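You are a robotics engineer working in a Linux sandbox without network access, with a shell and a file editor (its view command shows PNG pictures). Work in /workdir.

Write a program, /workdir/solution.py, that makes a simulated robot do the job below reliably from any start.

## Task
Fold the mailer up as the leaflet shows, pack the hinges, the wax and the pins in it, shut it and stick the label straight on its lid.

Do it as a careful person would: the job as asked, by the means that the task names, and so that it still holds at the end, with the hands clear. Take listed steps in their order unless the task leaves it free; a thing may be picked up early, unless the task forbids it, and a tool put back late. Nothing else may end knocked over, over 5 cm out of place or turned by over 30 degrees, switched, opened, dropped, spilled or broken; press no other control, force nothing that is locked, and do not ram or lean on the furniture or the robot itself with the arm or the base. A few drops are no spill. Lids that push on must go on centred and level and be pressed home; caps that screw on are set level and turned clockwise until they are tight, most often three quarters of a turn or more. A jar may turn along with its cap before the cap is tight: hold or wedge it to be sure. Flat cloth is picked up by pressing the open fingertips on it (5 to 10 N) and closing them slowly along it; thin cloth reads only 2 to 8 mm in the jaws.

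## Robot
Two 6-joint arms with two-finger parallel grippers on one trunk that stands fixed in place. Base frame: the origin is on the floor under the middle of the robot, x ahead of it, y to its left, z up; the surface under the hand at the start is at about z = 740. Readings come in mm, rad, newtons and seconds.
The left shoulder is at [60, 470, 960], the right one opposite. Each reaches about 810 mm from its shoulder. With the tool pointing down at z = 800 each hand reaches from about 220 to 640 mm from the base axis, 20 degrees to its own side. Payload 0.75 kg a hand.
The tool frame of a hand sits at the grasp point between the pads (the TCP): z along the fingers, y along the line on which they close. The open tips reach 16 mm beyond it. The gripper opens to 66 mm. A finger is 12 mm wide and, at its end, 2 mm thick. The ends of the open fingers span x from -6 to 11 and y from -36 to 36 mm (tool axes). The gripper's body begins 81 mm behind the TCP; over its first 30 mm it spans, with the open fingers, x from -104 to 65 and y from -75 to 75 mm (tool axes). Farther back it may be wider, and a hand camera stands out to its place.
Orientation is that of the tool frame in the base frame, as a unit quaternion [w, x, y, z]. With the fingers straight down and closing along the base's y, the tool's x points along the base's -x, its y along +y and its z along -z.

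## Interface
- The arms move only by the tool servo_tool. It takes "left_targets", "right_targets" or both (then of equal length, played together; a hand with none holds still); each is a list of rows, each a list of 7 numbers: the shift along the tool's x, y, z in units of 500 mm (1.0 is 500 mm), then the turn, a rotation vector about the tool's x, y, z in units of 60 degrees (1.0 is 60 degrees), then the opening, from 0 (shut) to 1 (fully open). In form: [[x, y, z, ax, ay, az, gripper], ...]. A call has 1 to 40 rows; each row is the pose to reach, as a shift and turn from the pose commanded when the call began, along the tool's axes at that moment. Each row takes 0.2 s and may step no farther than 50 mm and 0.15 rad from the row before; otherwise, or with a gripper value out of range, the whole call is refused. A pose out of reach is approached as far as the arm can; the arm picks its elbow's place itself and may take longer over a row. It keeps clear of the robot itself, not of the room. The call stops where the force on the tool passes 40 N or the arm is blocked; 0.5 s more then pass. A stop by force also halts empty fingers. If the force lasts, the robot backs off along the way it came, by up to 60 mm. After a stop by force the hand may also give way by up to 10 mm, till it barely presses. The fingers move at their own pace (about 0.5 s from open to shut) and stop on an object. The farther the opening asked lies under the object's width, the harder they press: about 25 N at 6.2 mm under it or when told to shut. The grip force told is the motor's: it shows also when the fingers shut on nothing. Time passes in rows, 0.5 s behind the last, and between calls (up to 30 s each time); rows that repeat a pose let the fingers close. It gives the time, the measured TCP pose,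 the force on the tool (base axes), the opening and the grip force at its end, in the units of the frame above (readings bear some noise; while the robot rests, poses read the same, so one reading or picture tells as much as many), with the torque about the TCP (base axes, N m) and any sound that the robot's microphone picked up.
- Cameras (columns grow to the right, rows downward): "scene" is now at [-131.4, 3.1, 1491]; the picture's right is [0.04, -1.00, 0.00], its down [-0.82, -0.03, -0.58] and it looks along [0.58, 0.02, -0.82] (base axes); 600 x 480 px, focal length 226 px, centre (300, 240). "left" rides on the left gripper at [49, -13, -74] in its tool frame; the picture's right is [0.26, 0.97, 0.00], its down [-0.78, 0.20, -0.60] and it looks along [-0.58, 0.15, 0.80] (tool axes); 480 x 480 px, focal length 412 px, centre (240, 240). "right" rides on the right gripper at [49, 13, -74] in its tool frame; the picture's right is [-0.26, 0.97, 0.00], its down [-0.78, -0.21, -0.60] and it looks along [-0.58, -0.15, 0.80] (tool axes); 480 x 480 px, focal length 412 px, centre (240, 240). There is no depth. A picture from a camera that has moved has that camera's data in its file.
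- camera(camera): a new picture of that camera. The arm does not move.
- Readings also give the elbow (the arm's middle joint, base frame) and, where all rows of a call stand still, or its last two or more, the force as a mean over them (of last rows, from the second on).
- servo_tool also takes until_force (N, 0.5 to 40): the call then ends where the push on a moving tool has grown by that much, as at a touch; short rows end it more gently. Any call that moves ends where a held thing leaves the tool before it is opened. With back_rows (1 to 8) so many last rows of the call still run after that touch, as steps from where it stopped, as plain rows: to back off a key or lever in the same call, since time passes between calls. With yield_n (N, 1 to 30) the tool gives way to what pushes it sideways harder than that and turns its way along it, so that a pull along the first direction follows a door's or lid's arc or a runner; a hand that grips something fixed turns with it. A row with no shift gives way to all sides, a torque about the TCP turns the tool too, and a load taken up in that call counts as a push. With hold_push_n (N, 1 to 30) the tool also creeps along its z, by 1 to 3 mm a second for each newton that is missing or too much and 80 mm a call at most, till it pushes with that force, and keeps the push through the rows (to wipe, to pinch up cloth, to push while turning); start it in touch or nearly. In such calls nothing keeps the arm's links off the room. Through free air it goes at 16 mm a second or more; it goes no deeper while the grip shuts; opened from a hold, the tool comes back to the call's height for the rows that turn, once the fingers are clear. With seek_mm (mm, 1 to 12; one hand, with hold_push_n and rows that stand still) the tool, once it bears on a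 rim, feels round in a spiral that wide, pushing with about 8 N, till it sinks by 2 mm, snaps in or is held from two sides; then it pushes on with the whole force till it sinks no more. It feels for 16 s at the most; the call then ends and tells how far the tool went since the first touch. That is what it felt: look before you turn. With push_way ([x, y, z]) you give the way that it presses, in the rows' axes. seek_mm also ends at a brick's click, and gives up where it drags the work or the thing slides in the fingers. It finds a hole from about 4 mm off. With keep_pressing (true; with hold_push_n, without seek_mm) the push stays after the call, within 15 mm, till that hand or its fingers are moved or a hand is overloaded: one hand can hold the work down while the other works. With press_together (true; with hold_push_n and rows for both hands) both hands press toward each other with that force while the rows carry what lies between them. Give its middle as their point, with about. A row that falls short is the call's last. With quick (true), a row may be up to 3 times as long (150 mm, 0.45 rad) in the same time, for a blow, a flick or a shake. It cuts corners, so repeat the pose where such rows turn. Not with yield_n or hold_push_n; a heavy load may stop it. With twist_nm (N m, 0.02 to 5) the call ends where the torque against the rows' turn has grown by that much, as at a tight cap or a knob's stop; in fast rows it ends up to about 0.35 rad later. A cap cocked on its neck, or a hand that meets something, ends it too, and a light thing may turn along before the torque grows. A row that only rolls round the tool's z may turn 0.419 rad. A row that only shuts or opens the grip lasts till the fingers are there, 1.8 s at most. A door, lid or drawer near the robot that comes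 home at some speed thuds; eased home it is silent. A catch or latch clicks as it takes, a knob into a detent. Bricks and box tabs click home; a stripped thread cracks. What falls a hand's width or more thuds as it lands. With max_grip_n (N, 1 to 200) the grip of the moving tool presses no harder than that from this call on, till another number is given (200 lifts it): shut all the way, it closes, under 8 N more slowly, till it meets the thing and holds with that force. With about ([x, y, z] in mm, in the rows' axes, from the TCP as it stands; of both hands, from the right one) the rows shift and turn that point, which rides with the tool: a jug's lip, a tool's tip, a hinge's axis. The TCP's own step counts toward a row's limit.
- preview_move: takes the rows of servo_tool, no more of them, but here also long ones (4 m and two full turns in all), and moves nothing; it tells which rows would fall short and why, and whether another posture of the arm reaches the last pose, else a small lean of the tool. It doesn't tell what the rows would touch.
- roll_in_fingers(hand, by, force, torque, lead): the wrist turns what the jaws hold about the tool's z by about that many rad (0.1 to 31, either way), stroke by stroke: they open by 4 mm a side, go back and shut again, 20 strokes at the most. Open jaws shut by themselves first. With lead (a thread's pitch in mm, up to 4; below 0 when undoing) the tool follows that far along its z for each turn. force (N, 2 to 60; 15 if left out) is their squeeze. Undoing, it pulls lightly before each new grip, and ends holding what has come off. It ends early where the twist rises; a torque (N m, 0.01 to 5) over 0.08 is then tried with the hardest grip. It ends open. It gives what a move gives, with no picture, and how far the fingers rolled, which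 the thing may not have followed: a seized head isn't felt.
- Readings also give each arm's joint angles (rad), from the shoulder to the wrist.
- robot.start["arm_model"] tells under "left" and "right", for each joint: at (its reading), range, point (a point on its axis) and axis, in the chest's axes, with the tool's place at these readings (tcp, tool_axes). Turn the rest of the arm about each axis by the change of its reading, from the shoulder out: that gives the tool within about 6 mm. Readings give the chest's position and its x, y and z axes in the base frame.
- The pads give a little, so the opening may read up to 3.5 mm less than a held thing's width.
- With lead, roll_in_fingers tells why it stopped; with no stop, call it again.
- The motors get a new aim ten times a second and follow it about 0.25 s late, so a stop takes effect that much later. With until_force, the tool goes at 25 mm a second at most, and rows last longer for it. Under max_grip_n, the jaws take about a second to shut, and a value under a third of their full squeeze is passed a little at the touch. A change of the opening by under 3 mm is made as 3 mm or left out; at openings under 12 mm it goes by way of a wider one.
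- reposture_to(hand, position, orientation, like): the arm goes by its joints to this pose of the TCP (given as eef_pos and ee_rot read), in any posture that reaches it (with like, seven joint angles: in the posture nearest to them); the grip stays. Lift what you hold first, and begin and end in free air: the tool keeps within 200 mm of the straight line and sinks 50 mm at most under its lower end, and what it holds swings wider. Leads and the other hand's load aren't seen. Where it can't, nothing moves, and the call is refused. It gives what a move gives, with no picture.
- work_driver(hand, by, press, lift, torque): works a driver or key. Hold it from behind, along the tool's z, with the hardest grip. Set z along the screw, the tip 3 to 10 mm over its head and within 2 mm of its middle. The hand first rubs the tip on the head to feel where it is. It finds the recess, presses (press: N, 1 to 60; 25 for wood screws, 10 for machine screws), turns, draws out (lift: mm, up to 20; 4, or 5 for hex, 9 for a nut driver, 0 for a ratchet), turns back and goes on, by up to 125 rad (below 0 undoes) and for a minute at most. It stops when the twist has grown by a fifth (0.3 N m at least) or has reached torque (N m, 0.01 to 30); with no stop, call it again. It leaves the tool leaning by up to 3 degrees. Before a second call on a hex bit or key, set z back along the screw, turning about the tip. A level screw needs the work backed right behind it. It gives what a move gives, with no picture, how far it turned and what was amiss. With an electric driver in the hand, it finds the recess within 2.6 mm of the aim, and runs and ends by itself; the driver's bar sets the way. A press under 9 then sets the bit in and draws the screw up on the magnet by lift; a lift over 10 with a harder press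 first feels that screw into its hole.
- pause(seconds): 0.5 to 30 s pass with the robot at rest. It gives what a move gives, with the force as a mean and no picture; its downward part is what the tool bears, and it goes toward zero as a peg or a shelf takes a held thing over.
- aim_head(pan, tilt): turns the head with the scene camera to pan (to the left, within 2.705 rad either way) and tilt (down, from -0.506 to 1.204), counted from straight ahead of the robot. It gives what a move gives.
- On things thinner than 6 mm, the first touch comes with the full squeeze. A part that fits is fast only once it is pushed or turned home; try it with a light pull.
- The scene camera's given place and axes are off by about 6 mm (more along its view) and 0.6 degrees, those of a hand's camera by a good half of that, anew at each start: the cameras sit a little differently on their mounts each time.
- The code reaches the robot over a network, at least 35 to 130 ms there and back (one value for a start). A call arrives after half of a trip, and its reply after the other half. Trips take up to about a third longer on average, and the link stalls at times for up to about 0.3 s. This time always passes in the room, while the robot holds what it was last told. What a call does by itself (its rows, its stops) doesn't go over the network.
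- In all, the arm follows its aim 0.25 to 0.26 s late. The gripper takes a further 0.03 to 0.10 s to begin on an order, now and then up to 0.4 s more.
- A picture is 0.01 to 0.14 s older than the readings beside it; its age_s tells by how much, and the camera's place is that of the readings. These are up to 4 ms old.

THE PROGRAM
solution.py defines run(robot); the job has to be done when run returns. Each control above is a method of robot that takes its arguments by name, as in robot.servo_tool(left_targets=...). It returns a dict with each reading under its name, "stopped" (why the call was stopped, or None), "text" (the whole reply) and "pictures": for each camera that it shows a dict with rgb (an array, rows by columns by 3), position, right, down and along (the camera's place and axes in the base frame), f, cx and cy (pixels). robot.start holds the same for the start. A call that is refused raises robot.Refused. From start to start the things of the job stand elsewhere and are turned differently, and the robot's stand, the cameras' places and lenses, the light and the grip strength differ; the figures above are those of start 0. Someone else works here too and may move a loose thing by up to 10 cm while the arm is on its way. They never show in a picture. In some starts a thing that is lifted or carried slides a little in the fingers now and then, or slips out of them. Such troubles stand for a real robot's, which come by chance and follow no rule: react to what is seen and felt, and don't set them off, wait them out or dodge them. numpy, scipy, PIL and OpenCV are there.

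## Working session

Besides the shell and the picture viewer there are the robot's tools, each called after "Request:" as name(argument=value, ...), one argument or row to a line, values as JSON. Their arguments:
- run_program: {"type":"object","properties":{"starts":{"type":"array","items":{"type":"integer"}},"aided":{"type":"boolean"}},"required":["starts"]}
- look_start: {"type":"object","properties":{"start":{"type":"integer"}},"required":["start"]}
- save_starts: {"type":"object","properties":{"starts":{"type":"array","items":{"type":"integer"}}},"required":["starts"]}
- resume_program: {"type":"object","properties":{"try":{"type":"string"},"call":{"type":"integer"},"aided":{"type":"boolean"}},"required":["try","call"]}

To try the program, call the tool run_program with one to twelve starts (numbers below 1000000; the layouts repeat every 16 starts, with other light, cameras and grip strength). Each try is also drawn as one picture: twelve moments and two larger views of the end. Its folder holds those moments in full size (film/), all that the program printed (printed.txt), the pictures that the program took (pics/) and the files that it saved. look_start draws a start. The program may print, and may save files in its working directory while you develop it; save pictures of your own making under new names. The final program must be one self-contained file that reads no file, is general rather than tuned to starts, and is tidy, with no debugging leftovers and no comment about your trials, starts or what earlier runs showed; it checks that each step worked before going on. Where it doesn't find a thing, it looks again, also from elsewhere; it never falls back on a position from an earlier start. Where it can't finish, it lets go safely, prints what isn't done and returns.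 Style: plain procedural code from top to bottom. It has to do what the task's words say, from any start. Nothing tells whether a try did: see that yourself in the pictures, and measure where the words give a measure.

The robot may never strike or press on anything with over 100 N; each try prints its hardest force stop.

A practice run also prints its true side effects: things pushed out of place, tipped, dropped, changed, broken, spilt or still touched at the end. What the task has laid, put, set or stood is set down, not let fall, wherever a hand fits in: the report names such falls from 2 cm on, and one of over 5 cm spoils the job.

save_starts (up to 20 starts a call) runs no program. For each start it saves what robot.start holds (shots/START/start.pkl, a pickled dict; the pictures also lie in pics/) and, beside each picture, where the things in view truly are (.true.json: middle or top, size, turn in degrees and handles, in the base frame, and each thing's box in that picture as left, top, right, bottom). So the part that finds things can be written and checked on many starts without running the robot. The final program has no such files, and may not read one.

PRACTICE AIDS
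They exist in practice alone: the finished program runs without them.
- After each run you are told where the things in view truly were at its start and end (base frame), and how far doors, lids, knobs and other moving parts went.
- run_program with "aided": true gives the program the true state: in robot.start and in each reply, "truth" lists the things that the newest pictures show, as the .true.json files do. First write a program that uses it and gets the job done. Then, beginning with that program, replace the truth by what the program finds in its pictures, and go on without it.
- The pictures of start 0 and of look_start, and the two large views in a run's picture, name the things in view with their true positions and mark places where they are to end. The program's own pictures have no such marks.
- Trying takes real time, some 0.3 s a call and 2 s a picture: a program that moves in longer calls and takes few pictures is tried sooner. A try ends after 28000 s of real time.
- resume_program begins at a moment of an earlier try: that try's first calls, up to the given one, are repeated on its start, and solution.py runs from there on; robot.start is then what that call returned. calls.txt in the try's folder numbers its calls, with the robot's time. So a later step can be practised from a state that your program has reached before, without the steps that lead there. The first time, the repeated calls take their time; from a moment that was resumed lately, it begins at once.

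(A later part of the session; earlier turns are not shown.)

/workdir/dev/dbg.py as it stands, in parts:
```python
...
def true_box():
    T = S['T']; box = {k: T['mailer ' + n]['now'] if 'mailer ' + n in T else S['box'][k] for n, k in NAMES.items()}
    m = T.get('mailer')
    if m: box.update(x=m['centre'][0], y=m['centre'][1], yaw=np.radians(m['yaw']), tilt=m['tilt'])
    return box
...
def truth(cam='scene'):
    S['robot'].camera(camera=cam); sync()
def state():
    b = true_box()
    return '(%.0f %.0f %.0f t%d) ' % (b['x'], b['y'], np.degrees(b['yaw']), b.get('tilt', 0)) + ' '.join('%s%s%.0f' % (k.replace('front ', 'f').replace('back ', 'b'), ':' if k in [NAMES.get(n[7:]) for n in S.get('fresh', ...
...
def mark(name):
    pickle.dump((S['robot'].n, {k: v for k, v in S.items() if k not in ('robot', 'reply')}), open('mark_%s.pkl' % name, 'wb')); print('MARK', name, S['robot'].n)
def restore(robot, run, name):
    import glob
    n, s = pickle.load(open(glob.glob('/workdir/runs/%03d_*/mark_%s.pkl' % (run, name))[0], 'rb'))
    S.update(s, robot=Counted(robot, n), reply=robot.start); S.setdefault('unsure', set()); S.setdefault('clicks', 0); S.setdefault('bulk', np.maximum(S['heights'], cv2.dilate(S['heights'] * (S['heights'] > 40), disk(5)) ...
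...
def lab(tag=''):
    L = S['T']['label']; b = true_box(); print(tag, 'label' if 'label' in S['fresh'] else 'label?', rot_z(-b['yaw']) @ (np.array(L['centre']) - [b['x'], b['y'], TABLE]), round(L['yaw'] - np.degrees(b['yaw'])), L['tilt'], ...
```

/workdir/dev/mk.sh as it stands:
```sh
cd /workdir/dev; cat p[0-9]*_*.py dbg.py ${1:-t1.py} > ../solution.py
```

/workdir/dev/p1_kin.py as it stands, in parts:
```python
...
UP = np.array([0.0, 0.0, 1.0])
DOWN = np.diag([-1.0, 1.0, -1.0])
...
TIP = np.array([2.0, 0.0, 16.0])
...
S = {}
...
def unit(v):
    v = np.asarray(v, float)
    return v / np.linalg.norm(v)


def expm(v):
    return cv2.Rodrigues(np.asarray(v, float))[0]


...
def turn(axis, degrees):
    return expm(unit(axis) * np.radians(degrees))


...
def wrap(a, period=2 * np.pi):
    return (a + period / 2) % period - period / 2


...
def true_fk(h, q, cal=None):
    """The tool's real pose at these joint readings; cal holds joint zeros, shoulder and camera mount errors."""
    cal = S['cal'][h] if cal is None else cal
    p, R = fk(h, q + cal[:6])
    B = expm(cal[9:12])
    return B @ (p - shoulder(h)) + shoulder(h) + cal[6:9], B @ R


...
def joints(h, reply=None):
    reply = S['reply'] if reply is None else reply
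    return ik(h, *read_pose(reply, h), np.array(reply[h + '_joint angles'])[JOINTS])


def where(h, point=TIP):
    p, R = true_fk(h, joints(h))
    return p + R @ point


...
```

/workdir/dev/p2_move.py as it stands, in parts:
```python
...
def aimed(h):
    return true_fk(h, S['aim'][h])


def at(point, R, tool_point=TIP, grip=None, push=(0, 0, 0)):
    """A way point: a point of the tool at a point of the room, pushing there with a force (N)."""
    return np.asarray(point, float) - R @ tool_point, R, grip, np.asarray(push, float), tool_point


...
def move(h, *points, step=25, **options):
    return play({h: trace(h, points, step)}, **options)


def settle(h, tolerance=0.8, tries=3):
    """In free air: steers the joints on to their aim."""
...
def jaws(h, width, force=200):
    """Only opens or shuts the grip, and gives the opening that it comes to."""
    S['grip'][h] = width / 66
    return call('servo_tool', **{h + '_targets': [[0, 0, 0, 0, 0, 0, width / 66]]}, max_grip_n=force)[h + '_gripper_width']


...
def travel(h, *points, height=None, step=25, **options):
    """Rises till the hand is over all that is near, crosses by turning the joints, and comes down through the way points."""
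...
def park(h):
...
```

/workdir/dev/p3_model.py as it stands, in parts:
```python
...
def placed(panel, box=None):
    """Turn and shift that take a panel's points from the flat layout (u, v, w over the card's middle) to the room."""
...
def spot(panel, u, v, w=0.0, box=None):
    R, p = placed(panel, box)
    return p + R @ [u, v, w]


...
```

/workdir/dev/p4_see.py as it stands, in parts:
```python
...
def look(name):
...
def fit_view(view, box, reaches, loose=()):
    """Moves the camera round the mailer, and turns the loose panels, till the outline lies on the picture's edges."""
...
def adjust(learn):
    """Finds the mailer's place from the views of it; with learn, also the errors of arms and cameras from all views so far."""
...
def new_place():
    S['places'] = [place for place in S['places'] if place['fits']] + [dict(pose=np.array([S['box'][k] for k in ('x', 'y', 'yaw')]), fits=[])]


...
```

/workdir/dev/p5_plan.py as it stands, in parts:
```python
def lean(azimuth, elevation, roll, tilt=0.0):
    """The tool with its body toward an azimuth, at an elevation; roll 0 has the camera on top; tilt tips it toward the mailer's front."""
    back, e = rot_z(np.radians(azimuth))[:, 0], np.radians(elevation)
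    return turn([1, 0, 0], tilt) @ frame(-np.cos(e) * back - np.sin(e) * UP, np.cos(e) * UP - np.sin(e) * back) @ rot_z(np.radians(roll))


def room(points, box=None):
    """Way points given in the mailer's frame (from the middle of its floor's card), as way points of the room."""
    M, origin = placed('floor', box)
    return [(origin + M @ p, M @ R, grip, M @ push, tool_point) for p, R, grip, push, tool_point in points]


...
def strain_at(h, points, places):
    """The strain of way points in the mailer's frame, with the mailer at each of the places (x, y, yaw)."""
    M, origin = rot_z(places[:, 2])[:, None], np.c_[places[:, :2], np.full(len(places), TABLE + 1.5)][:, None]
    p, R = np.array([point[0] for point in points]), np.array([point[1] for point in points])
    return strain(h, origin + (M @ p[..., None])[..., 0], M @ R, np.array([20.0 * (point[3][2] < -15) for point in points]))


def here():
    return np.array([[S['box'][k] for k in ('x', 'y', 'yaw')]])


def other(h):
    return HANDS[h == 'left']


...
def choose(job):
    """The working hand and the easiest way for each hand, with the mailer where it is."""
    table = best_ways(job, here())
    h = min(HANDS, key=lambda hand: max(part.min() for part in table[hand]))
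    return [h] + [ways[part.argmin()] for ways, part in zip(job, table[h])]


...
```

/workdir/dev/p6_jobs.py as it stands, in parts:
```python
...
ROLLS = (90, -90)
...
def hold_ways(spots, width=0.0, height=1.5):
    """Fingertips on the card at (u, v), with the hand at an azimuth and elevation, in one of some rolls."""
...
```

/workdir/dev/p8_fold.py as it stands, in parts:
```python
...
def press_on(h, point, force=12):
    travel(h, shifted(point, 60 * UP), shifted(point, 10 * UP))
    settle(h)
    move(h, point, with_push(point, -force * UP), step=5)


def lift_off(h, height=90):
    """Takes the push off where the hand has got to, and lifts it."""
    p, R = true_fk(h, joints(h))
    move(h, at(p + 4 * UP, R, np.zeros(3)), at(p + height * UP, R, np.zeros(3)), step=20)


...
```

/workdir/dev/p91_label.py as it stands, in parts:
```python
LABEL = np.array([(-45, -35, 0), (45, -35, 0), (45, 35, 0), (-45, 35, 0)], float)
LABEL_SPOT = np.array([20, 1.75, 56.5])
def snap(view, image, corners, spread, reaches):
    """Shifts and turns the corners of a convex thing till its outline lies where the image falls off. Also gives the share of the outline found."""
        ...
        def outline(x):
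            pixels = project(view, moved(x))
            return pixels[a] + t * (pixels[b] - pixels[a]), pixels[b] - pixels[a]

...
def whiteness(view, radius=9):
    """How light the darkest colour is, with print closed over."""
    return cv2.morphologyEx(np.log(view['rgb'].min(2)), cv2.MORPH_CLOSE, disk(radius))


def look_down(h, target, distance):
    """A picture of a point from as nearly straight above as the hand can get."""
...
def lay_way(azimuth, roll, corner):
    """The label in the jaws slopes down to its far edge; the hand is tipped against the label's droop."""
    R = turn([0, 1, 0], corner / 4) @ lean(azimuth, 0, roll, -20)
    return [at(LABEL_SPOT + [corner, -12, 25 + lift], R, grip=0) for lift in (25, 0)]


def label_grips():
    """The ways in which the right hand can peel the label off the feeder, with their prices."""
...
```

```bash
cd /workdir; cat dev/p91_label.py dev/dbg.py dev/t0.py dev/t1.py dev/off.py dev/hd.sh
```

```text
LABEL = np.array([(-45, -35, 0), (45, -35, 0), (45, 35, 0), (-45, 35, 0)], float)
LABEL_SPOT = np.array([20, 1.75, 56.5])


def snap(view, image, corners, spread, reaches):
    """Shifts and turns the corners of a convex thing till its outline lies where the image falls off. Also gives the share of the outline found."""
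    middle, x = corners.mean(0), np.zeros(6)

    def moved(x):
        return middle + (corners - middle) @ expm(x[3:] * np.radians(spread[3:])).T + x[:3] * spread[:3]

    for reach in reaches:
        ends = cv2.convexHull(project(view, moved(x)).astype(np.float32), returnPoints=False).ravel()
        a, b, t = np.repeat(ends, 16), np.repeat(np.roll(ends, -1), 16), np.tile(np.linspace(0.08, 0.92, 16), len(ends))[:, None]

        def outline(x):
            pixels = project(view, moved(x))
            return pixels[a] + t * (pixels[b] - pixels[a]), pixels[b] - pixels[a]

        points, along = outline(x)
        n, steps = along[:, ::-1] * [1, -1] / np.linalg.norm(along, axis=1, keepdims=True), np.arange(-reach - 1.5, reach + 1.6, 0.5)
        line = sample(image, points[:, None] + n[:, None] * steps[:, None])
        drop = np.nan_to_num(line[:, :-6] - line[:, 6:])
        target, found = points + n * steps[3 + drop.argmax(1)][:, None], drop.max(1) > 0.15
        fit = least_squares(lambda x: np.r_[((outline(x)[0] - target) * n).sum(1)[found], x], x, loss='cauchy', f_scale=max(reach / 5, 0.7), max_nfev=20)
        x = fit.x
    return moved(x), (np.abs(fit.fun[:-6]) < 1.5).sum() / len(a)


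def whiteness(view, radius=9):
    """How light the darkest colour is, with print closed over."""
    return cv2.morphologyEx(np.log(view['rgb'].min(2)), cv2.MORPH_CLOSE, disk(radius))


def look_down(h, target, distance):
    """A picture of a point from as nearly straight above as the hand can get."""
    offset, axes = S['mount'][h]
    ways = [(frame(lean(azimuth, elevation, 0)[:, 2], rot_z(np.radians(spin))[:, 0]) @ axes.T, (90 - elevation) / 40)
            for spin in range(0, 360, 20) for azimuth, elevation in [(0, 90)] + [(a, e) for e in (78, 66, 54) for a in range(0, 360, 45)]]
    R = np.array([R for R, _ in ways])
    p = target - distance * R @ axes[:, 2] - R @ offset
    strains = strain(h, p[:, None], R[:, None])
    k = np.argmin(np.where(strains < 0.95, np.maximum(strains, 0.5) + [price for _, price in ways] + 0.05 * np.abs(ik(h, p, R) - S['aim'][h]).max(1), 99))
    print('look down', strains[k], ways[k][1])
    return look_from(h, p[k], R[k])


def peel_way(azimuth, roll, corner, first, last):
    """The jaws take a free corner of the label and turn it back over the feeder's edge, since it only peels at a wide angle."""
    stages = [(a, a, 7 + a / 50) for a in np.linspace(first, last, 7)] + [(last, 116, 15), (last, 116, 24), (70, 105, 60), (55, 95, 100)]
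    way = [at([corner, -11 - radius * np.cos(np.radians(a)), 72 + radius * np.sin(np.radians(a))], lean(azimuth, 0, roll, -tilt), grip=0) for tilt, a, radius in stages]
    return [backed(way[0], 35)] + way


def lay_way(azimuth, roll, corner):
    """The label in the jaws slopes down to its far edge; the hand is tipped against the label's droop."""
    R = turn([0, 1, 0], corner / 4) @ lean(azimuth, 0, roll, -20)
    return [at(LABEL_SPOT + [corner, -12, 25 + lift], R, grip=0) for lift in (25, 0)]


def label_grips():
    """The ways in which the right hand can peel the label off the feeder, with their prices."""
    grips, bulk, S['bulk'] = {}, S['bulk'], 0 * S['bulk']
    for azimuth in range(-150, -29, 15):
        for roll in ROLLS:
            for corner in (-35, 35):
                for first, last in ((28, 110), (42, 110), (28, 97), (42, 97)):
                    way, grip = peel_way(azimuth, roll, corner, first, last), (azimuth, roll, corner)
                    worst = strain_at('right', way, S['label'][None])[0]
                    if worst < 0.95 and (azimuth + 90) * corner > -1200:
                        grips[grip] = min(grips.get(grip, (9,)), (max(worst, 0.5) + (110 - last) / 25 + first / 200 + abs(azimuth + 90) / 300, first, last))
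    S['bulk'] = bulk
    best = min(grips.values(), default=(0,))[0]
    return {grip: price for grip, price in grips.items() if price[0] < best + 0.45}


def tack_ways():
    """The shut fingertips on the two ends of the label's far edge."""
    poses = [(azimuth, elevation, roll) for azimuth in (90, 125, 160, 195, 55) for elevation in (60, 75) for roll in ROLLS]
    return [sum(hold_ways([(LABEL_SPOT[0] + u, LABEL_SPOT[1] + 30, azimuth, elevation, [roll]) for u in (-30, 30)], 0, 56), []) for azimuth, elevation, roll in poses]


def label_job():
    return [[lay_way(*grip) for grip in label_grips()], tack_ways(), 'right']


def white_patch(view, height, near, within):
    """The place and the turn (give or take a half turn) of the label-sized white patch that lies at a height near a point."""
    white = from_above(view, whiteness(view, 1 if view['name'] == 'scene' else 9), height)
    white = np.where(np.hypot(MAP_X - near[0], MAP_Y - near[1]) < within, white, 0)
    count, blobs, stats, middles = cv2.connectedComponentsWithStats(cv2.morphologyEx((white > white.max() - 0.25).astype(np.uint8), cv2.MORPH_OPEN, disk(1)))
    for k in sorted(range(1, count), key=lambda k: abs(stats[k, 4] * CELL ** 2 - 6300)):
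        (x, y), (a, b), angle = cv2.minAreaRect(np.c_[MAP_X[blobs == k], MAP_Y[blobs == k]].astype(np.float32))
        if 65 < max(a, b) < 115 and 45 < min(a, b) < 90:
            return np.array([x, y, np.radians(angle + 90 * (a < b))])


def find_label():
    """Where the label lies on its feeder; the dark feeder tells which edge is the free one."""
    rough = white_patch(look('scene'), 75, (420, -260), 230)
    print('rough', rough)
    for _ in range(3):
        view = look_down('right', np.r_[rough[:2], TABLE + 75], 230)
        place = white_patch(view, 75, rough, 110)
        if place is not None:
            sides = [np.nanmean(sample(view['light'], project(view, np.array([(u, v, 75) for u in (-30, 0, 30)]) @ rot_z(place[2]).T + [*place[:2], TABLE]))) for v in (-50, 50)]
            corners, share = snap(view, whiteness(view), LABEL @ rot_z(place[2] + np.pi * (sides[0] < sides[1])).T + [*place[:2], TABLE + 75], np.array([20, 20, 3, 0.5, 0.5, 15]), (14, 7, 3))
            along = corners[1] + corners[2] - corners[0] - corners[3]
            S['label'] = np.r_[corners.mean(0)[:2], np.arctan2(along[1], along[0])]
            L = S['T']['label']; print('label', share, sides, corners.mean(0) - L['centre'], np.degrees(S['label'][2]) - L['yaw'])
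            if share > 0.5:
                return corners.mean(0)[2]


def peel_label(grip, first, last):
    h = 'right'
    points = room(peel_way(*grip, first, last), dict(zip(('x', 'y', 'yaw'), S['label'])))
    travel(h, with_grip(points[0], first * 0.7))
    settle(h)
    move(h, with_grip(points[1], first * 0.7), step=6)
    settle(h)
    jaws(h, 0)
    move(h, *points[2:], step=5)
    truth(h); lab('peeled')


def lay_label(grip, tacks):
    h, g, (azimuth, roll, corner), (M, origin) = 'right', 'left', grip, placed('floor')
    travel(h, room(lay_way(*grip))[0], height=100)
    settle(h)
    mark('over')
    held = (LABEL - [corner, -18, 0]) @ lean(azimuth, 0, roll) + TIP
    look_down(g, origin + M @ (LABEL_SPOT + [0, 30, 15]), 220)
    for k, lift in enumerate((16, 8, 8, 8, 8, 8)):
        view, (p, R) = look(g), true_fk(h, joints(h))
        corners, share = snap(view, whiteness(view), p + held @ R.T, np.array([6, 6, 3, 5, 5, 10]), (30, 16, 8, 4, 3))
        held, middle, target = (corners - p) @ R, corners[2:].mean(0), origin + M @ (LABEL_SPOT + [0, 35, lift])
        skew = np.cross(unit(corners[2] - corners[3]), M[:, 0])
        print('held', share, M.T @ (middle - target), np.degrees(M.T @ skew)); lab()
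        if k > 1 and np.linalg.norm(middle - target) < 2.5 and np.linalg.norm(np.degrees(skew) * [0.5, 0.5, 1]) < 0.8:
            break
        move(h, at(target + expm(skew) @ (p - middle), expm(skew) @ R, np.zeros(3)), step=5)
        settle(h)
    p, R = true_fk(h, joints(h))
    move(h, at(p - (lift + 1.5 + (middle - target)[2]) * UP, R, np.zeros(3)), step=3)
    settle(h)
    truth(g); lab('down')
    mark('laid')
    first, second = room(tacks)[::int(np.sign(corner))]
    press_on(g, first, 6)
    truth(g); lab('first')
    lift_off(g, 15)
    move(g, shifted(second, 10 * UP))
    settle(g)
    move(g, second, with_push(second, -8 * UP), step=5)
    truth(g); lab('second')
    jaws(h, 8); truth(g); lab('open')
    p, R = aimed(h)
    move(h, at(p - 45 * R[:, 2], R, np.zeros(3)), step=5)
    truth(g); lab('away')
    lift_off(g)
    park(h)
    look_down(g, origin + M @ LABEL_SPOT, 220); lab('free')
    mark('wipe')
import pickle
np.set_printoptions(precision=1, suppress=True, linewidth=200)
NAMES = {'front wall': 'front', 'back wall': 'back', 'lid': 'lid', 'tuck flap': 'tuck'}
for a_, b_ in (('left ', '-'), ('right ', '+')):
    NAMES.update({a_ + k: v + b_ for k, v in {'front ear': 'front ear', 'back ear': 'back ear', 'outer wall': 'outer', 'wall top': 'top', 'inner wall': 'inner', 'lid wing': 'wing'}.items()})
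def note(reply):
    S.setdefault('T', {}).update({t['name']: t for t in reply.get('truth', [])})
    if reply.get('truth'): S['fresh'] = {t['name'] for t in reply['truth']}
def true_box():
    T = S['T']; box = {k: T['mailer ' + n]['now'] if 'mailer ' + n in T else S['box'][k] for n, k in NAMES.items()}
    m = T.get('mailer')
    if m: box.update(x=m['centre'][0], y=m['centre'][1], yaw=np.radians(m['yaw']), tilt=m['tilt'])
    return box
def sync():
    S['box'].update({k: v for k, v in true_box().items() if k in PANELS})
def truth(cam='scene'):
    S['robot'].camera(camera=cam); sync()
def state():
    b = true_box()
    return '(%.0f %.0f %.0f t%d) ' % (b['x'], b['y'], np.degrees(b['yaw']), b.get('tilt', 0)) + ' '.join('%s%s%.0f' % (k.replace('front ', 'f').replace('back ', 'b'), ':' if k in [NAMES.get(n[7:]) for n in S.get('fresh', [])] else '?', b[k]) for k in PANELS if abs(b[k]) > 2.5 and (k in S.get('only', PANELS)))
def brief(h, tag='', pt=TIP):
    p, R = aimed(h); M = rot_z(S['box']['yaw'])
    print(tag, h[0], 'e', np.round(M.T @ (where(h, pt) - p - R @ pt)).astype(int), 'F', np.round(M.T @ np.array(S['reply'][h + '_force'])).astype(int), 'g', round(S['reply'][h + '_gripper_width']), round(S['reply'][h + '_gripper_force']), state())
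class Counted:
    def __init__(self, robot, n): self.robot, self.n, self.start, self.Refused = robot, n, robot.start, robot.Refused
    def __getattr__(self, name):
        def call(**k):
            self.n += 1
            r = getattr(self.robot, name)(**k)
            note(r)
            snd = [x for x in r['text'].split('\n') if 'sound' in x or 'click' in x or 'heard' in x]
            if snd: print('SOUND', snd, r.get('sound'))
            return r
        return call
def mark(name):
    pickle.dump((S['robot'].n, {k: v for k, v in S.items() if k not in ('robot', 'reply')}), open('mark_%s.pkl' % name, 'wb')); print('MARK', name, S['robot'].n)
def restore(robot, run, name):
    import glob
    n, s = pickle.load(open(glob.glob('/workdir/runs/%03d_*/mark_%s.pkl' % (run, name))[0], 'rb'))
    S.update(s, robot=Counted(robot, n), reply=robot.start); S.setdefault('unsure', set()); S.setdefault('clicks', 0); S.setdefault('bulk', np.maximum(S['heights'], cv2.dilate(S['heights'] * (S['heights'] > 40), disk(5))))
def find_item(name):
    t = S['T'][name]; return np.array([*t['centre'][:2], np.radians(t['yaw'])])
def peek(h, target, dist, azimuth, elevation):
    offset, axes = S['mount'][h]
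    opts = []
    along = -np.array([np.cos(np.radians(elevation)) * np.cos(np.radians(azimuth)), np.cos(np.radians(elevation)) * np.sin(np.radians(azimuth)), np.sin(np.radians(elevation))])
    for spin in range(0, 360, 15):
        C = frame(along, np.cross(along, UP) if elevation < 89 else [0, -1, 0]) @ rot_z(np.radians(spin))
        R = C @ axes.T; p = np.array(target) - along * dist - R @ offset
        low = (p + np.vstack([BODY, TIP]) @ R.T)[:, 2].min()
        opts.append((max(float(strain(h, p[None], R[None])), 0.7) + 9 * (low < 770) + min(spin, 360 - spin) / 1000, spin, p, R))
    s, spin, p, R = min(opts, key=lambda o: o[0]); print('peek', azimuth, elevation, round(s, 2), spin)
    if s < 1.1: return look_from(h, p, R)
def lab(tag=''):
    L = S['T']['label']; b = true_box(); print(tag, 'label' if 'label' in S['fresh'] else 'label?', rot_z(-b['yaw']) @ (np.array(L['centre']) - [b['x'], b['y'], TABLE]), round(L['yaw'] - np.degrees(b['yaw'])), L['tilt'], L['foot_top_z'], L['size'])
def run(robot):
    begin(Counted(robot, 0)); note(robot.start)
    box = S['box'] = dict({k: 0.0 for k in PANELS}, x=420., y=100., yaw=0.)
    park('right'); park('left')
    view = look('scene')
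    _, box['x'], box['y'], box['yaw'] = spot_mailer(view, np.radians(np.arange(-180, 180, 4)), 400)
    new_place(); S['places'][-1]['fits'].append(fit_view(view, box, (4, 3, 2))); adjust(False)
    map_things(view)
    for h in HANDS:
        calibrate(h, 14); park(h)
    print(here() * [1, 1, 57.3], state())
    mark('cal')
    order = ['inner-', 'inner+', 'front', 'tuck']
    for i, k in enumerate(order):
        pinch_up(*bring([[pinch_ways(x)] for x in order[i:]] + [back_job()]))
        truth(); print(k, state()); locate()
    h, way, holder = bring([back_job(), front_job()])
    mark('back')
    sweep(h, way, holder); draw_back(h); truth(); print(state())
def run(robot):
    restore(robot, 93, 'laid'); S['only'] = ['lid']
    h, g = 'right', 'left'; M, origin = placed('floor')
    def see(tag):
        truth(g); lab(tag); print('   tip', M.T @ (where(h) - origin))
    p, R = aimed(h); tip = p + R @ TIP; see('start')
    for dz, dv in ((7, 2), (14, 4), (20, 5)):
        move(h, at(tip - dz * UP - dv * M[:, 1], R), step=3); settle(h); see(dz)
    tip = tip - dz * UP - dv * M[:, 1]
    move(h, at(tip, turn(M[:, 1], 8) @ R), step=3); settle(h); see('untwist')
    R = turn(M[:, 1], 8) @ R
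    for a in (4, -4, 0):
        move(h, at(tip, turn(UP, a) @ R), step=3); settle(h); see(('yaw', a))
    move(h, at(tip + 6 * M[:, 0], R), step=3); settle(h); see('u+6')
    move(h, at(tip - 6 * M[:, 1], R), step=3); settle(h); see('v-6')
import pickle, sys, time, json, glob
exec(open('/workdir/solution.py').read())
from PIL import Image
class Fake:
    Refused = Exception
    def __init__(s, n): s.start = pickle.load(open(f'/workdir/shots/{n}/start.pkl', 'rb')); s.pics = s.start['pictures']
    def camera(s, camera): return dict(s.start, pictures=s.pics)
def true_things(n): return {t['name']: t for c in ('left', 'right', 'scene') for t in json.load(open(f'/workdir/shots/{n}/pics/000_{c}.true.json'))['things']}
def fake_heights(n):
    begin(Fake(n)); T = S['T'] = true_things(n); m = T['mailer']
    S['box'] = dict({k: 0.0 for k in PANELS}, x=m['centre'][0], y=m['centre'][1], yaw=np.radians(m['yaw']))
    view = look('scene'); map_things(view); H = np.zeros(MAP_X.shape, np.float32)
    def put(c, size, yaw, h):
        P = np.array([(a * size[0] / 2, b * size[1] / 2, 0) for a, b in ((1, 1), (1, -1), (-1, -1), (-1, 1))]) @ rot_z(np.radians(yaw)).T + [c[0], c[1], 0]
        cv2.fillPoly(H, [np.round(cells(P)).astype(np.int32)], h)
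    table, card = table_and_card(view)
    for k in ('hinges', 'wax', 'pins'): put(T[k]['centre'], T[k]['size'], T[k]['yaw'], T[k]['size'][2])
    L = T['label']; d = rot_z(np.radians(L['yaw']))[:, 1]
    put(L['centre'] + 48 * d, (120, 118), L['yaw'], 76); put(L['centre'], (90, 70), L['yaw'], 76)
    white = cv2.morphologyEx(((from_above(view, view['light']) > 140) & ~table & ~card & (MAP_X > 560) & (H == 0)).astype(np.uint8), cv2.MORPH_OPEN, np.ones((3, 3)))
    k, lab, st, _ = cv2.connectedComponentsWithStats(white)
    for i in range(1, k):
        if st[i, 4] > 600:
            hull = cv2.convexHull(np.argwhere(lab == i)[:, ::-1].astype(np.int32)); cv2.fillPoly(H, [hull], 300)
            x0 = MAP_X[lab == i].min()
            if x0 < 800: H[(MAP_X > x0 + 10) & (MAP_Y > -50) & (MAP_Y < 300)] = 300
    S['heights'] = cv2.dilate(H, disk(2))
    return view
def draw(im, box, col):
    for k, sh in SHAPES.items():
        R, p = placed(k, box); cv2.polylines(im, [np.round(cells(np.c_[sh, np.zeros(len(sh))] @ R.T + p)).astype(np.int32)], True, col, 1)
def montage(tiles, cols=4, name='m.png'):
    while len(tiles) % cols: tiles.append(0 * tiles[0])
    Image.fromarray(np.vstack([np.hstack(tiles[i:i + cols]) for i in range(0, len(tiles), cols)])).save('/workdir/' + name)
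f=$(ls -d /workdir/runs/* | tail -1)/printed.txt; n=$(( $(stat -c %s $f) - 1400 )); [ $n -gt 0 ] && head -c $n $f | cut -c1-${1:-220}
```

```bash
cd /workdir; cat runs/094*/printed.txt | cut -c1-200 | tail -30; cat runs/092*/printed.txt | cut -c1-200 | tail -30; python - <<'E'
import json
for t in json.load(open('/workdir/shots/7/pics/000_scene.true.json'))['things']:
    if not t['name'].startswith('mailer '): print(t)
E
```

```text
start label [20.5  4.9 77. ] 0 29 [798.0, 835.0] [90.0, 70.0, 0.0]
   tip [-11.8 -15.3  83.3]
7 label [19.8  4.2 72. ] 1 22 [797.0, 826.0] [90.0, 70.0, 0.0]
   tip [-13.5 -17.   76.7]
14 label [20.5  4.9 67. ] 2 13 [797.0, 818.0] [90.0, 70.0, 0.0]
   tip [-13.4 -17.8  68.3]
20 label [19.8  5.7 66. ] 2 11 [797.0, 816.0] [90.0, 70.0, 0.0]
   tip [-12.1 -18.4  66.6]
untwist label [17.   7.1 63. ] 4 4 [797.0, 809.0] [90.0, 70.0, 0.0]
   tip [-14.4 -17.9  62.2]
('yaw', 4) label [16.3  6.4 63. ] 7 3 [797.0, 808.0] [90.0, 70.0, 0.0]
   tip [-14.5 -20.6  61.1]
('yaw', -4) label [20.5  4.9 64. ] 0 6 [797.0, 811.0] [90.0, 70.0, 0.0]
   tip [-12.7 -17.7  63.8]
('yaw', 0) label [19.8 -1.4 62. ] 3 3 [797.0, 807.0] [90.0, 70.0, 0.0]
   tip [-12.9 -25.5  60.7]
u+6 label [22.6  5.7 63. ] 4 4 [797.0, 808.0] [90.0, 70.0, 0.0]
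   tip [ -8.2 -18.8  61.6]
v-6 label [19.1 -2.1 63. ] 3 4 [797.0, 808.0] [90.0, 70.0, 0.0]
   tip [-12.  -26.1  61.4]
(-105, 90, -35) (0.6900000000000001, 28, 110) [0.5] [ 0.3 -0.5 -0.8]
peeled label [-188.1 -207.9  149. ] -120 60 [854.0, 924.0] [90.0, 70.0, 0.0]
MARK over 937
look down 0.09190746674101362 0.0
held 0.890625 [  2.5   5.3   1.4   1.6   5.5 -11.6  -5.2   0.9 -17.   -4.3   0.7  -4. ]
 label [19.8  8.5 92. ] 0 43 [804.0, 860.0] [90.0, 70.0, 0.0]
look down 0.08539007690582565 0.0
held 0.890625 [  1.8   5.1   0.4   0.9   5.7 -12.2  -5.7   1.4 -17.3  -4.9   0.8  -4.8]
 label [ 23.3   9.2 108. ] 0 42 [820.0, 876.0] [90.0, 70.0, 0.0]
 label [21.2 12.7 83. ] 2 40 [798.0, 849.0] [90.0, 70.0, 0.0]
 r e [-3  2 -3] F [ 0 -1  2] g 0 32 (409 -16 45 t0) lid:91
 label [22.6  9.9 79. ] 4 33 [798.0, 841.0] [90.0, 70.0, 0.0]
 r e [-2  2  0] F [-5  1  2] g 0 32 (409 -16 45 t0) lid:91
 label [22.6  9.9 75. ] 5 25 [798.0, 833.0] [90.0, 70.0, 0.0]
 r e [-2  2 -1] F [-5  2  2] g 0 31 (409 -16 45 t0) lid:91
 label [24.7 10.6 72. ] 5 20 [797.0, 827.0] [90.0, 70.0, 0.0]
 r e [ 0  3 -1] F [-5  1  1] g 0 31 (409 -16 45 t0) lid:91
MARK laid 952
pressed label [23.3 12.  73. ] 8 45 [796.0, 830.0] [90.0, 70.0, 0.0]
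open label [26.9  9.9 72. ] 8 25 [796.0, 828.0] [90.0, 70.0, 0.0]
 label [26.9  8.5 70. ] 8 14 [796.0, 823.0] [90.0, 70.0, 0.0]
 r e [-2  4 -4] F [ 8 -2 -5] g 8 0 (409 -16 45 t0) lid:92
 label [24.7  6.4 62. ] 8 10 [796.0, 807.0] [90.0, 70.0, 0.0]
 r e [-3  3 -5] F [ 8 -1 -4] g 8 0 (409 -16 45 t0) lid:92
 label [24.7  6.4 61. ] 8 10 [796.0, 806.0] [90.0, 70.0, 0.0]
 r e [-3  3 -4] F [ 6 -2 -3] g 8 0 (409 -16 45 t0) lid:92
look down 0.14434439583499384 0.0
free label [25.5  7.1 56. ] 9 3 [794.0, 798.0] [90.0, 70.0, 0.0]
MARK wipe 971
{'name': 'mailer', 'centre': [365.0, 29.0, 741.0], 'size': [196.0, 108.0, 3.0], 'yaw': -107.0, 'tilt': 0, 'foot_top_z': [740.0, 743.0], 'box': [252, 259, 318, 301]}
{'name': 'hinges', 'centre': [320.0, 397.0, 753.0], 'size': [88.0, 44.0, 26.0], 'yaw': -41.0, 'tilt': 0, 'foot_top_z': [740.0, 766.0], 'box': [149, 276, 185, 306]}
{'name': 'wax', 'centre': [482.0, 465.0, 750.0], 'size': [85.0, 36.0, 20.0], 'yaw': -83.0, 'tilt': 0, 'foot_top_z': [740.0, 760.0], 'box': [148, 244, 177, 258]}
{'name': 'pins', 'centre': [619.0, 186.0, 752.0], 'size': [60.0, 40.0, 24.0], 'yaw': 80.0, 'tilt': 0, 'foot_top_z': [740.0, 764.0], 'box': [237, 216, 255, 229]}
{'name': 'label', 'centre': [417.0, -301.0, 815.0], 'size': [90.0, 70.0, 0.0], 'yaw': -75.0, 'tilt': 0, 'foot_top_z': [815.0, 816.0], 'box': [370, 241, 405, 263]}
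```

```bash
cd /workdir/dev; python - <<'E'
s=open('p91_label.py').read()
a=s.index('def lay_way'); b=s.index('def label_grips')
s=s[:a]+'''def lay_way(azimuth, roll, corner):
    """The label in the jaws slopes down to its far edge, and lies flat once the fingertips are near the lid."""
    return [at(LABEL_SPOT + [corner, -18, lift], lean(azimuth, 0, roll, -22), grip=0) for lift in (52, 8)]


'''+s[b:]
a=s.index('def tack_ways'); b=s.index('def white_patch')
s=s[:a]+'''def rub_ways():
    """The shut fingertips on the label: first on its middle, then at its corners."""
    poses = [(azimuth, elevation, roll) for azimuth in (90, 110, 70, 130, 50) for elevation in (62, 74) for roll in ROLLS]
    return [sum(hold_ways([(*LABEL_SPOT[:2] + place, azimuth, elevation, [roll]) for place in [(0, 12), *LABEL[:, :2]]], 0, 56), []) for azimuth, elevation, roll in poses]


def lid_holds():
    return hold_ways([(-62, -15, azimuth, elevation, ROLLS) for azimuth in (-90, -115, -140) for elevation in (58, 70)], 0, 56)


def label_job():
    return [[lay_way(*grip) for grip in label_grips()], rub_ways(), 'right']


def rub_job():
    return [rub_ways(), lid_holds()]


'''+s[b:]
a=s.index('def lay_label')
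s=s[:a]+'''def refit(view):
    """Corrects the mailer's place from one close view, if that shows enough of its outline."""
    fit = fit_view(view, S['box'], (8, 4, 3))
    if fit and fit['good'] > 30 and fit['share'] > 0.3:
        new_place()
        S['places'][-1]['fits'].append(fit)
        adjust(False)
    b, box = true_box(), S['box']; print('refit', np.array([box['x'] - b['x'], box['y'] - b['y'], np.degrees(wrap(box['yaw'] - b['yaw']))]), fit and (fit['good'], round(fit['share'], 2)))


def label_error(corners):
    """How far a flat label's middle is from its spot on the lid, and by what angle it is askew."""
    M, origin = placed('floor')
    along = M.T @ (corners[1] + corners[2] - corners[0] - corners[3])
    return (corners.mean(0) - origin - M @ LABEL_SPOT) * [1, 1, 0], np.degrees(np.arctan2(along[1], along[0]))


def lay_label(grip):
    """The right hand lays the label on the lid and steers it straight under the left hand's camera; the left fingertips then tack it."""
    h, g, (azimuth, roll, corner) = 'right', 'left', grip
    above, down = room(lay_way(*grip))
    travel(h, above, height=100)
    settle(h)
    look_down(g, room([at(LABEL_SPOT + [0, 20, 5], DOWN, np.zeros(3))])[0][0], 240)
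    held = (LABEL - [corner, -18, 0]) @ lean(azimuth, 0, roll) + TIP
    for k in range(9):
        view, (p, R) = look(g), true_fk(h, joints(h))
        refit(view)
        corners, share = snap(view, whiteness(view), p + held @ R.T, np.array([6, 6, 3, 8, 8, 10]), (30, 16, 8, 4, 3))
        if share < 0.4:
            return False
        held, tip = (corners - p) @ R, where(h)
        flat = tip + (corners - tip) @ expm(np.cross(unit(np.cross(corners[1] - corners[0], corners[3] - corners[0])), UP)).T
        off, skew = label_error(flat)
        print('held', share, placed('floor')[0].T @ off, round(skew, 1)); lab()
        if k > 1 and np.linalg.norm(off) < 4 and abs(skew) < 0.7:
            break
        straight, middle, (p, R) = turn(UP, -skew), flat.mean(0), aimed(h)
        goal = middle - off + straight @ (tip - middle)
        goal[2] = (down[0] + down[1] @ TIP)[2]
        move(h, *[at(goal + lift * UP, straight @ R) for lift in ((30, 0) if k == 0 else (0,))], step=4)
        settle(h)
        if k == 0:
            held = (label_at(goal, corner) - aimed(h)[0]) @ aimed(h)[1]
    mark('laid')
    press_on(g, room(min(rub_ways(), key=lambda way: strain_at(g, way, here())[0]))[0], 10)
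    truth(g); lab('tacked')
    jaws(h, 8); truth(g); lab('open')
    p, R = aimed(h)
    move(h, at(p - 45 * R[:, 2], R, np.zeros(3)), step=5)
    truth(g); lab('away')
    lift_off(g)
    park(h)
    return True


def label_at(tip, corner):
    M, origin = placed('floor')
    return origin + (LABEL + LABEL_SPOT + 4 * UP) @ M.T


def rub_label():
    """One hand holds the lid; the other dabs the label down and then strokes it from edge to edge, from the middle outward."""
    h, way, holder = choose(rub_job())
    (M, origin), (_, R, _, _, tip) = placed('floor'), room(way)[0]

    def over(u, v, lift=0, force=0, drag=0):
        return at(origin + M @ (LABEL_SPOT + [u, v, lift]), R, tip, 0, M @ [0, drag, -force])

    press_on(other(h), room(holder)[0])
    travel(h, over(0, 0, 10))
    settle(h)
    for u in (0, -28, 28):
        move(h, over(u, 0, 10), over(u, 0), over(u, 0, 0, 9), over(u, 0), over(u, 0, 10), step=8)
        truth(h); lab(('dab', u))
    for u in sorted(np.linspace(-40, 40, 10), key=abs):
        move(h, over(u, -31, 10), step=15)
        move(h, over(u, -31), over(u, -31, 0, 8), over(u, -28, 0, 8, 4), over(u, 36, 0, 8, 4), step=7)
        print('  tip', M.T @ (where(h, tip) - origin) - LABEL_SPOT)
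        move(h, over(u, 36), over(u, 36, 10), step=10)
        truth(h); lab(('rub', round(u)))
    lift_off(h)
    lift_off(other(h))
    park(other(h))
'''
open('p91_label.py','w').write(s)
E
cat > t1.py <<'E'
def run(robot):
    restore(robot, 93, 'over'); S['only'] = ['lid']
    grips = label_grips(); grip = (-105, 90, -35)
    print(lay_label(grip))
    look_down('left', spot('floor', 20, 0, 56), 220); lab('free')
    mark('wipe')
    rub_label()
    look_down('left', spot('floor', 20, 0, 56), 220); lab('end')
E
sh mk.sh; grep -n MARK ../runs/093*/printed.txt; head -3 ../runs/093*/printed.txt
```

```text
3:MARK over 937
12:MARK laid 954
19:MARK wipe 976
(-105, 90, -35) (0.6900000000000001, 28, 110) [0.1] [ 0.3 -0.4 -0.9]
peeled label [-183.1 -204.4  146. ] -116 59 [848.0, 925.0] [90.0, 70.0, 0.0]
MARK over 937
```

Request:
resume_program(
  try="093_start7",
  call=937,
  aided=true,
)

```text
start 7: the program ran to its end; ended at 2338 s after 92 calls; force stops 0; side effects: none; picture: runs/095_start7/film.png
truly, at the start (base frame, mm): mailer middle [365.0, 29.0, 741.0], turned -107.0 degrees; hinges middle [320.0, 397.0, 753.0], turned -41.0 degrees; mailer inside top [369.0, 28.0, 743.0], turned -107.0 degrees; wax middle [482.0, 465.0, 750.0], turned -83.0 degrees; pins middle [619.0, 186.0, 752.0], turned 80.0 degrees; label middle [417.0, -301.0, 815.0], turned -75.0 degrees; mailer left inner wall middle [420.0, 207.0, 741.0], turned to 0.0 degrees (shut 90.0, open 0.0); mailer left wall top middle [411.0, 179.0, 741.0], turned to 0.0 degrees (shut 90.0, open 0.0); mailer left front ear middle [324.0, 166.0, 741.0], turned to -0.0 degrees (shut 90.0, open 0.0); mailer left outer wall middle [402.0, 149.0, 741.0], turned to -0.0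 degrees (shut 90.0, open 0.0); mailer right front ear middle [253.0, -61.0, 741.0], turned to -0.0 degrees (shut 90.0, open 0.0); mailer right outer wall middle [327.0, -92.0, 741.0], turned to -0.0 degrees (shut 90.0, open 0.0); mailer front wall middle [287.0, 53.0, 741.0], turned to 0.0 degrees (shut 90.0, open 0.0); mailer right wall top middle [318.0, -121.0, 741.0], turned to 0.0 degrees (shut 90.0, open 0.0); mailer left back ear middle [477.0, 118.0, 741.0], turned to 0.0 degrees (shut 90.0, open 0.0); mailer right inner wall middle [309.0, -150.0, 741.0], turned to 0.0 degrees (shut 90.0, open 0.0)
truly, at the end (base frame, mm): label middle [299.0, 13.0, 796.0], turned 113.0 degrees; mailer front wall middle [357.0, 13.0, 769.0], turned to 89.3 degrees (shut 90.0, open 0.0); mailer tuck flap middle [354.0, 12.0, 768.0], turned to 88.0 degrees (shut 90.0, open 0.0); mailer lid middle [306.0, -7.0, 794.0], turned to 91.5 degrees (shut 90.0, open 0.0); mailer left wall top middle [342.0, -96.0, 796.0], turned to 90.6 degrees (shut 90.0, open 0.0); mailer left lid wing middle [338.0, -89.0, 774.0], turned to 88.9 degrees (shut 90.0, open 0.0); mailer left inner wall middle [340.0, -92.0, 769.0], turned to 88.7 degrees (shut 90.0, open 0.0); mailer left outer wall middle [343.0, -99.0, 769.0], turned to 89.5 degrees (shut 90.0, open 0.0); mailer right wall top middle [272.0, 81.0, 797.0], turned to 89.7 degrees (shut 90.0, open 0.0); mailer back wall middle [257.0, -27.0, 769.0], turned to 91.1 degrees (shut 90.0, open 0.0); mailer right outer wall middle [271.0, 85.0, 769.0], turned to 89.5 degrees (shut 90.0, open 0.0); label feeder middle [466.0, -285.0, 777.0], turned -77.0 degrees; mailer leaflet middle [804.0, 8.0, 873.0], turned -91.0 degrees
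truly, parts that move: mailer left inner wall turns from 90 (shut) to 0 (open) degrees: 0 at the start, 0 to 88.7 on the way, 88.7 at the end; mailer left wall top turns from 90 (shut) to 0 (open) degrees: 0 at the start, 0 to 90.6 on the way, 90.6 at the end; mailer left front ear turns from 90 (shut) to 0 (open) degrees: -0 at the start, -0 to 89.5 on the way, 89.5 at the end; mailer left outer wall turns from 90 (shut) to 0 (open) degrees: -0 at the start, -0 to 89.5 on the way, 89.5 at the end; mailer right front ear turns from 90 (shut) to 0 (open) degrees: -0 at the start, -0 to -0 on the way, -0 at the end; mailer right outer wall turns from 90 (shut) to 0 (open) degrees: -0 at the start, -0 to 89.5 on the way, 89.5 at the end; mailer front wall turns from 90 (shut) to 0 (open) degrees: 0 at the start, 0 to 89.4 on the way, 89.3 at the end; mailer right wall top turns from 90 (shut) to 0 (open) degrees: 0 at the start, 0 to 89.7 on the way, 89.7 at the end
look down 0.26194165700729855 0.0
refit [0.8 1.7 0.5] (np.int64(136), np.float64(0.86))
held 0.90625 [-4.6 10.8  0. ] 10.0
 label [13.4  6.4 97. ] 7 32 [814.0, 861.0] [90.0, 70.0, 0.0]
refit [1.9 1.6 0.6] (np.int64(132), np.float64(0.83))
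held 0.953125 [-1.4 -0.8  0. ] 0.9
 label [19.1  0.7 64. ] 1 5 [797.0, 812.0] [90.0, 70.0, 0.0]
refit [1.9 1.8 0.6] (np.int64(140), np.float64(0.83))
held 0.953125 [0.2 0.2 0. ] 0.0
 label [21.2  1.4 65. ] 0 7 [797.0, 813.0] [90.0, 70.0, 0.0]
MARK laid 954
tacked label [21.9  0.7 66. ] 2 23 [796.0, 816.0] [90.0, 70.0, 0.0]
open label [21.9  0.7 65. ] 2 18 [796.0, 813.0] [90.0, 70.0, 0.0]
away label [21.2  0.  61. ] 1 11 [796.0, 807.0] [90.0, 70.0, 0.0]
True
look down 0.11282919198814553 0.0
free label [21.9 -0.7 56. ] 1 3 [794.0, 798.0] [90.0, 70.0, 0.0]
MARK wipe 969
('dab', 0) label [21.9 -0.7 56. ] 1 3 [794.0, 798.0] [90.0, 70.0, 0.0]
('dab', -28) label [21.9 -0.7 56. ] 1 3 [794.0, 798.0] [90.0, 70.0, 0.0]
('dab', 28) label [21.9 -0.7 56. ] 1 3 [794.0, 798.0] [90.0, 70.0, 0.0]
  tip [-2.5 42.2 -1.4]
('rub', -4) label [21.9 -0.4 56. ] 1 3 [794.0, 798.0] [90.0, 70.0, 0.0]
  tip [ 6.9 41.  -1.3]
('rub', 4) label [20.6 -0.  56. ] 1 3 [794.0, 798.0] [90.0, 70.0, 0.0]
  tip [-10.7  40.7  -1.2]
('rub', -13) label [21.4 -0.2 56. ] 1 3 [794.0, 798.0] [90.0, 70.0, 0.0]
  tip [23.8 42.8 -3.9]
('rub', 13) label [21.8 -0.4 56. ] 1 3 [794.0, 798.0] [90.0, 70.0, 0.0]
  tip [-19.4  45.8 -11.7]
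('rub', -22) label [21.6  0.1 56. ] 1 3 [794.0, 798.0] [90.0, 70.0, 0.0]
  tip [ 21.2  55.4 -23. ]
('rub', 22) label [21.6  0.1 56. ] 1 3 [794.0, 798.0] [90.0, 70.0, 0.0]
  tip [-25.2  47.9 -17.9]
('rub', -31) label [21.2 -0.3 56. ] 1 3 [794.0, 798.0] [90.0, 70.0, 0.0]
  tip [ 28.9  54.2 -21.1]
('rub', 31) label [21.2 -0.3 56. ] 1 3 [794.0, 798.0] [90.0, 70.0, 0.0]
  tip [-27.9  49.  -19.8]
('rub', -40) label [21.5 -0.1 56. ] 1 3 [794.0, 798.0] [90.0, 70.0, 0.0]
  tip [ 39.7  55.1 -21.4]
('rub', 40) label [21.2 -1.  56. ] 1 3 [794.0, 798.0] [90.0, 70.0, 0.0]
look down 0.11282919198814553 0.0
end label [21.5  0.3 56. ] 2 3 [794.0, 798.0] [90.0, 70.0, 0.0]
```

```bash
cd /workdir/dev; python - <<'E'
s=open('p91_label.py').read()
a=s.index('def rub_label')
s=s[:a]+'''def press_label():
    """Presses the label on with the fingertips, spot by spot from the middle outward; strokes would drag the light box along."""
    h, way = choose([rub_ways()])
    (M, origin), (_, R, _, _, tip) = placed('floor'), room(way)[0]

    def over(u, v, lift=0, force=0):
        return at(origin + M @ (LABEL_SPOT + [u, v, lift]), R, tip, 0, -force * UP)

    park(other(h))
    travel(h, over(0, 0, 10))
    settle(h)
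    for u in sorted(np.linspace(-39, 39, 9), key=abs):
        move(h, over(u, -31, 9), step=15)
        settle(h)
        dabs = [over(u, v, lift, force) for v in np.linspace(-31, 31, 9) for lift, force in ((7, 0), (0, 8), (0, 10), (0, 10), (7, 0))]
        move(h, *dabs[:-1], step=12)
        print('  tip', M.T @ (where(h, tip) - origin) - LABEL_SPOT, S['reply'][h + '_force'])
        move(h, over(u, 31, 10))
    truth(h); lab(('rub', round(u))); print(state())
    lift_off(h)
'''
a=s.index('def lid_holds'); b=s.index('def label_job')
s=s[:a]+s[b:]
a=s.index('def rub_job'); b=s.index('def white_patch')
s=s[:a]+s[b:]
open('p91_label.py','w').write(s)
E
cat > t1.py <<'E'
def run(robot):
    restore(robot, 95, 'wipe'); S['only'] = ['lid']
    press_label()
    look_down('left', spot('floor', 20, 0, 56), 220); lab('end')
E
sh mk.sh
```

```text
(no output)
```

Request:
resume_program(
  try="095_start7",
  call=969,
  aided=true,
)

```text
start 7: the program ran to its end; ended at 2416 s after 65 calls; force stops 0; side effects: none; picture: runs/096_start7/film.png
truly, at the start (base frame, mm): mailer middle [365.0, 29.0, 741.0], turned -107.0 degrees; hinges middle [320.0, 397.0, 753.0], turned -41.0 degrees; mailer inside top [369.0, 28.0, 743.0], turned -107.0 degrees; wax middle [482.0, 465.0, 750.0], turned -83.0 degrees; pins middle [619.0, 186.0, 752.0], turned 80.0 degrees; label middle [417.0, -301.0, 815.0], turned -75.0 degrees; mailer left inner wall middle [420.0, 207.0, 741.0], turned to 0.0 degrees (shut 90.0, open 0.0); mailer left wall top middle [411.0, 179.0, 741.0], turned to 0.0 degrees (shut 90.0, open 0.0); mailer left front ear middle [324.0, 166.0, 741.0], turned to -0.0 degrees (shut 90.0, open 0.0); mailer left outer wall middle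 [402.0, 149.0, 741.0], turned to -0.0 degrees (shut 90.0, open 0.0); mailer right front ear middle [253.0, -61.0, 741.0], turned to -0.0 degrees (shut 90.0, open 0.0); mailer right outer wall middle [327.0, -92.0, 741.0], turned to -0.0 degrees (shut 90.0, open 0.0); mailer front wall middle [287.0, 53.0, 741.0], turned to 0.0 degrees (shut 90.0, open 0.0); mailer right wall top middle [318.0, -121.0, 741.0], turned to 0.0 degrees (shut 90.0, open 0.0); mailer left back ear middle [477.0, 118.0, 741.0], turned to 0.0 degrees (shut 90.0, open 0.0); mailer right inner wall middle [309.0, -150.0, 741.0], turned to 0.0 degrees (shut 90.0, open 0.0)
truly, at the end (base frame, mm): label middle [411.0, 19.0, 796.0], turned 50.0 degrees; mailer lid middle [396.0, 4.0, 794.0], turned to 91.5 degrees (shut 90.0, open 0.0); mailer right wall top middle [459.0, 75.0, 797.0], turned to 89.7 degrees (shut 90.0, open 0.0); mailer front wall middle [437.0, -32.0, 769.0], turned to 89.3 degrees (shut 90.0, open 0.0); mailer tuck flap middle [435.0, -30.0, 768.0], turned to 88.0 degrees (shut 90.0, open 0.0); mailer left wall top middle [333.0, -68.0, 796.0], turned to 90.6 degrees (shut 90.0, open 0.0); mailer right lid wing middle [453.0, 70.0, 774.0], turned to 88.9 degrees (shut 90.0, open 0.0); mailer back wall middle [356.0, 39.0, 769.0], turned to 91.1 degrees (shut 90.0, open 0.0); mailer right inner wall middle [456.0, 72.0, 770.0], turned to 89.6 degrees (shut 90.0, open 0.0); mailer right front ear middle [482.0, 55.0, 768.0], turned to 89.5 degrees (shut 90.0, open 0.0); mailer right outer wall middle [461.0, 78.0, 769.0], turned to 89.5 degrees (shut 90.0, open 0.0); mailer left lid wing middle [338.0, -62.0, 774.0], turned to 88.9 degrees (shut 90.0, open 0.0); mailer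 left inner wall middle [336.0, -65.0, 769.0], turned to 88.7 degrees (shut 90.0, open 0.0); mailer left front ear middle [356.0, -88.0, 768.0], turned to 89.5 degrees (shut 90.0, open 0.0); mailer left outer wall middle [331.0, -70.0, 769.0], turned to 89.5 degrees (shut 90.0, open 0.0); label feeder middle [466.0, -285.0, 777.0], turned -77.0 degrees
truly, parts that move: mailer left inner wall turns from 90 (shut) to 0 (open) degrees: 0 at the start, 0 to 88.7 on the way, 88.7 at the end; mailer left wall top turns from 90 (shut) to 0 (open) degrees: 0 at the start, 0 to 90.6 on the way, 90.6 at the end; mailer left front ear turns from 90 (shut) to 0 (open) degrees: -0 at the start, -0 to 89.5 on the way, 89.5 at the end; mailer left outer wall turns from 90 (shut) to 0 (open) degrees: -0 at the start, -0 to 89.5 on the way, 89.5 at the end; mailer right front ear turns from 90 (shut) to 0 (open) degrees: -0 at the start, -0 to 89.5 on the way, 89.5 at the end; mailer right outer wall turns from 90 (shut) to 0 (open) degrees: -0 at the start, -0 to 89.5 on the way, 89.5 at the end; mailer front wall turns from 90 (shut) to 0 (open) degrees: 0 at the start, 0 to 89.4 on the way, 89.3 at the end; mailer right wall top turns from 90 (shut) to 0 (open) degrees: 0 at the start, 0 to 89.7 on the way, 89.7 at the end
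  tip [ 1.2 34.8 -1.5] [-0.9, 1.6, 17.1]
  tip [-9.  33.8 -1.3] [-1.4, 1.1, 16.9]
  tip [ 9.4 36.1 -1.4] [0.0, 0.1, 17.4]
  tip [-17.8  32.8  -1.8] [1.2, -2.4, 16.9]
  tip [18.6 35.6 -1.8] [-1.9, 2.6, 16.2]
  tip [-27.3  34.9  -1.9] [-0.5, 0.4, 17.9]
  tip [29.1 34.2 -2.3] [1.1, -0.7, 16.7]
  tip [-37.2  35.9  -2.1] [-2.7, 3.1, 17.3]
  tip [38.5 36.  -2.1] [-3.3, 3.3, 16.7]
('rub', 39) label [26.2 23.3 56. ] 5 3 [794.0, 798.0] [90.0, 70.0, 0.0]
(409 -16 45 t0) lid:92
look down 0.11282919198814553 0.0
end label [26.2 23.3 56. ] 5 3 [794.0, 798.0] [90.0, 70.0, 0.0]
```

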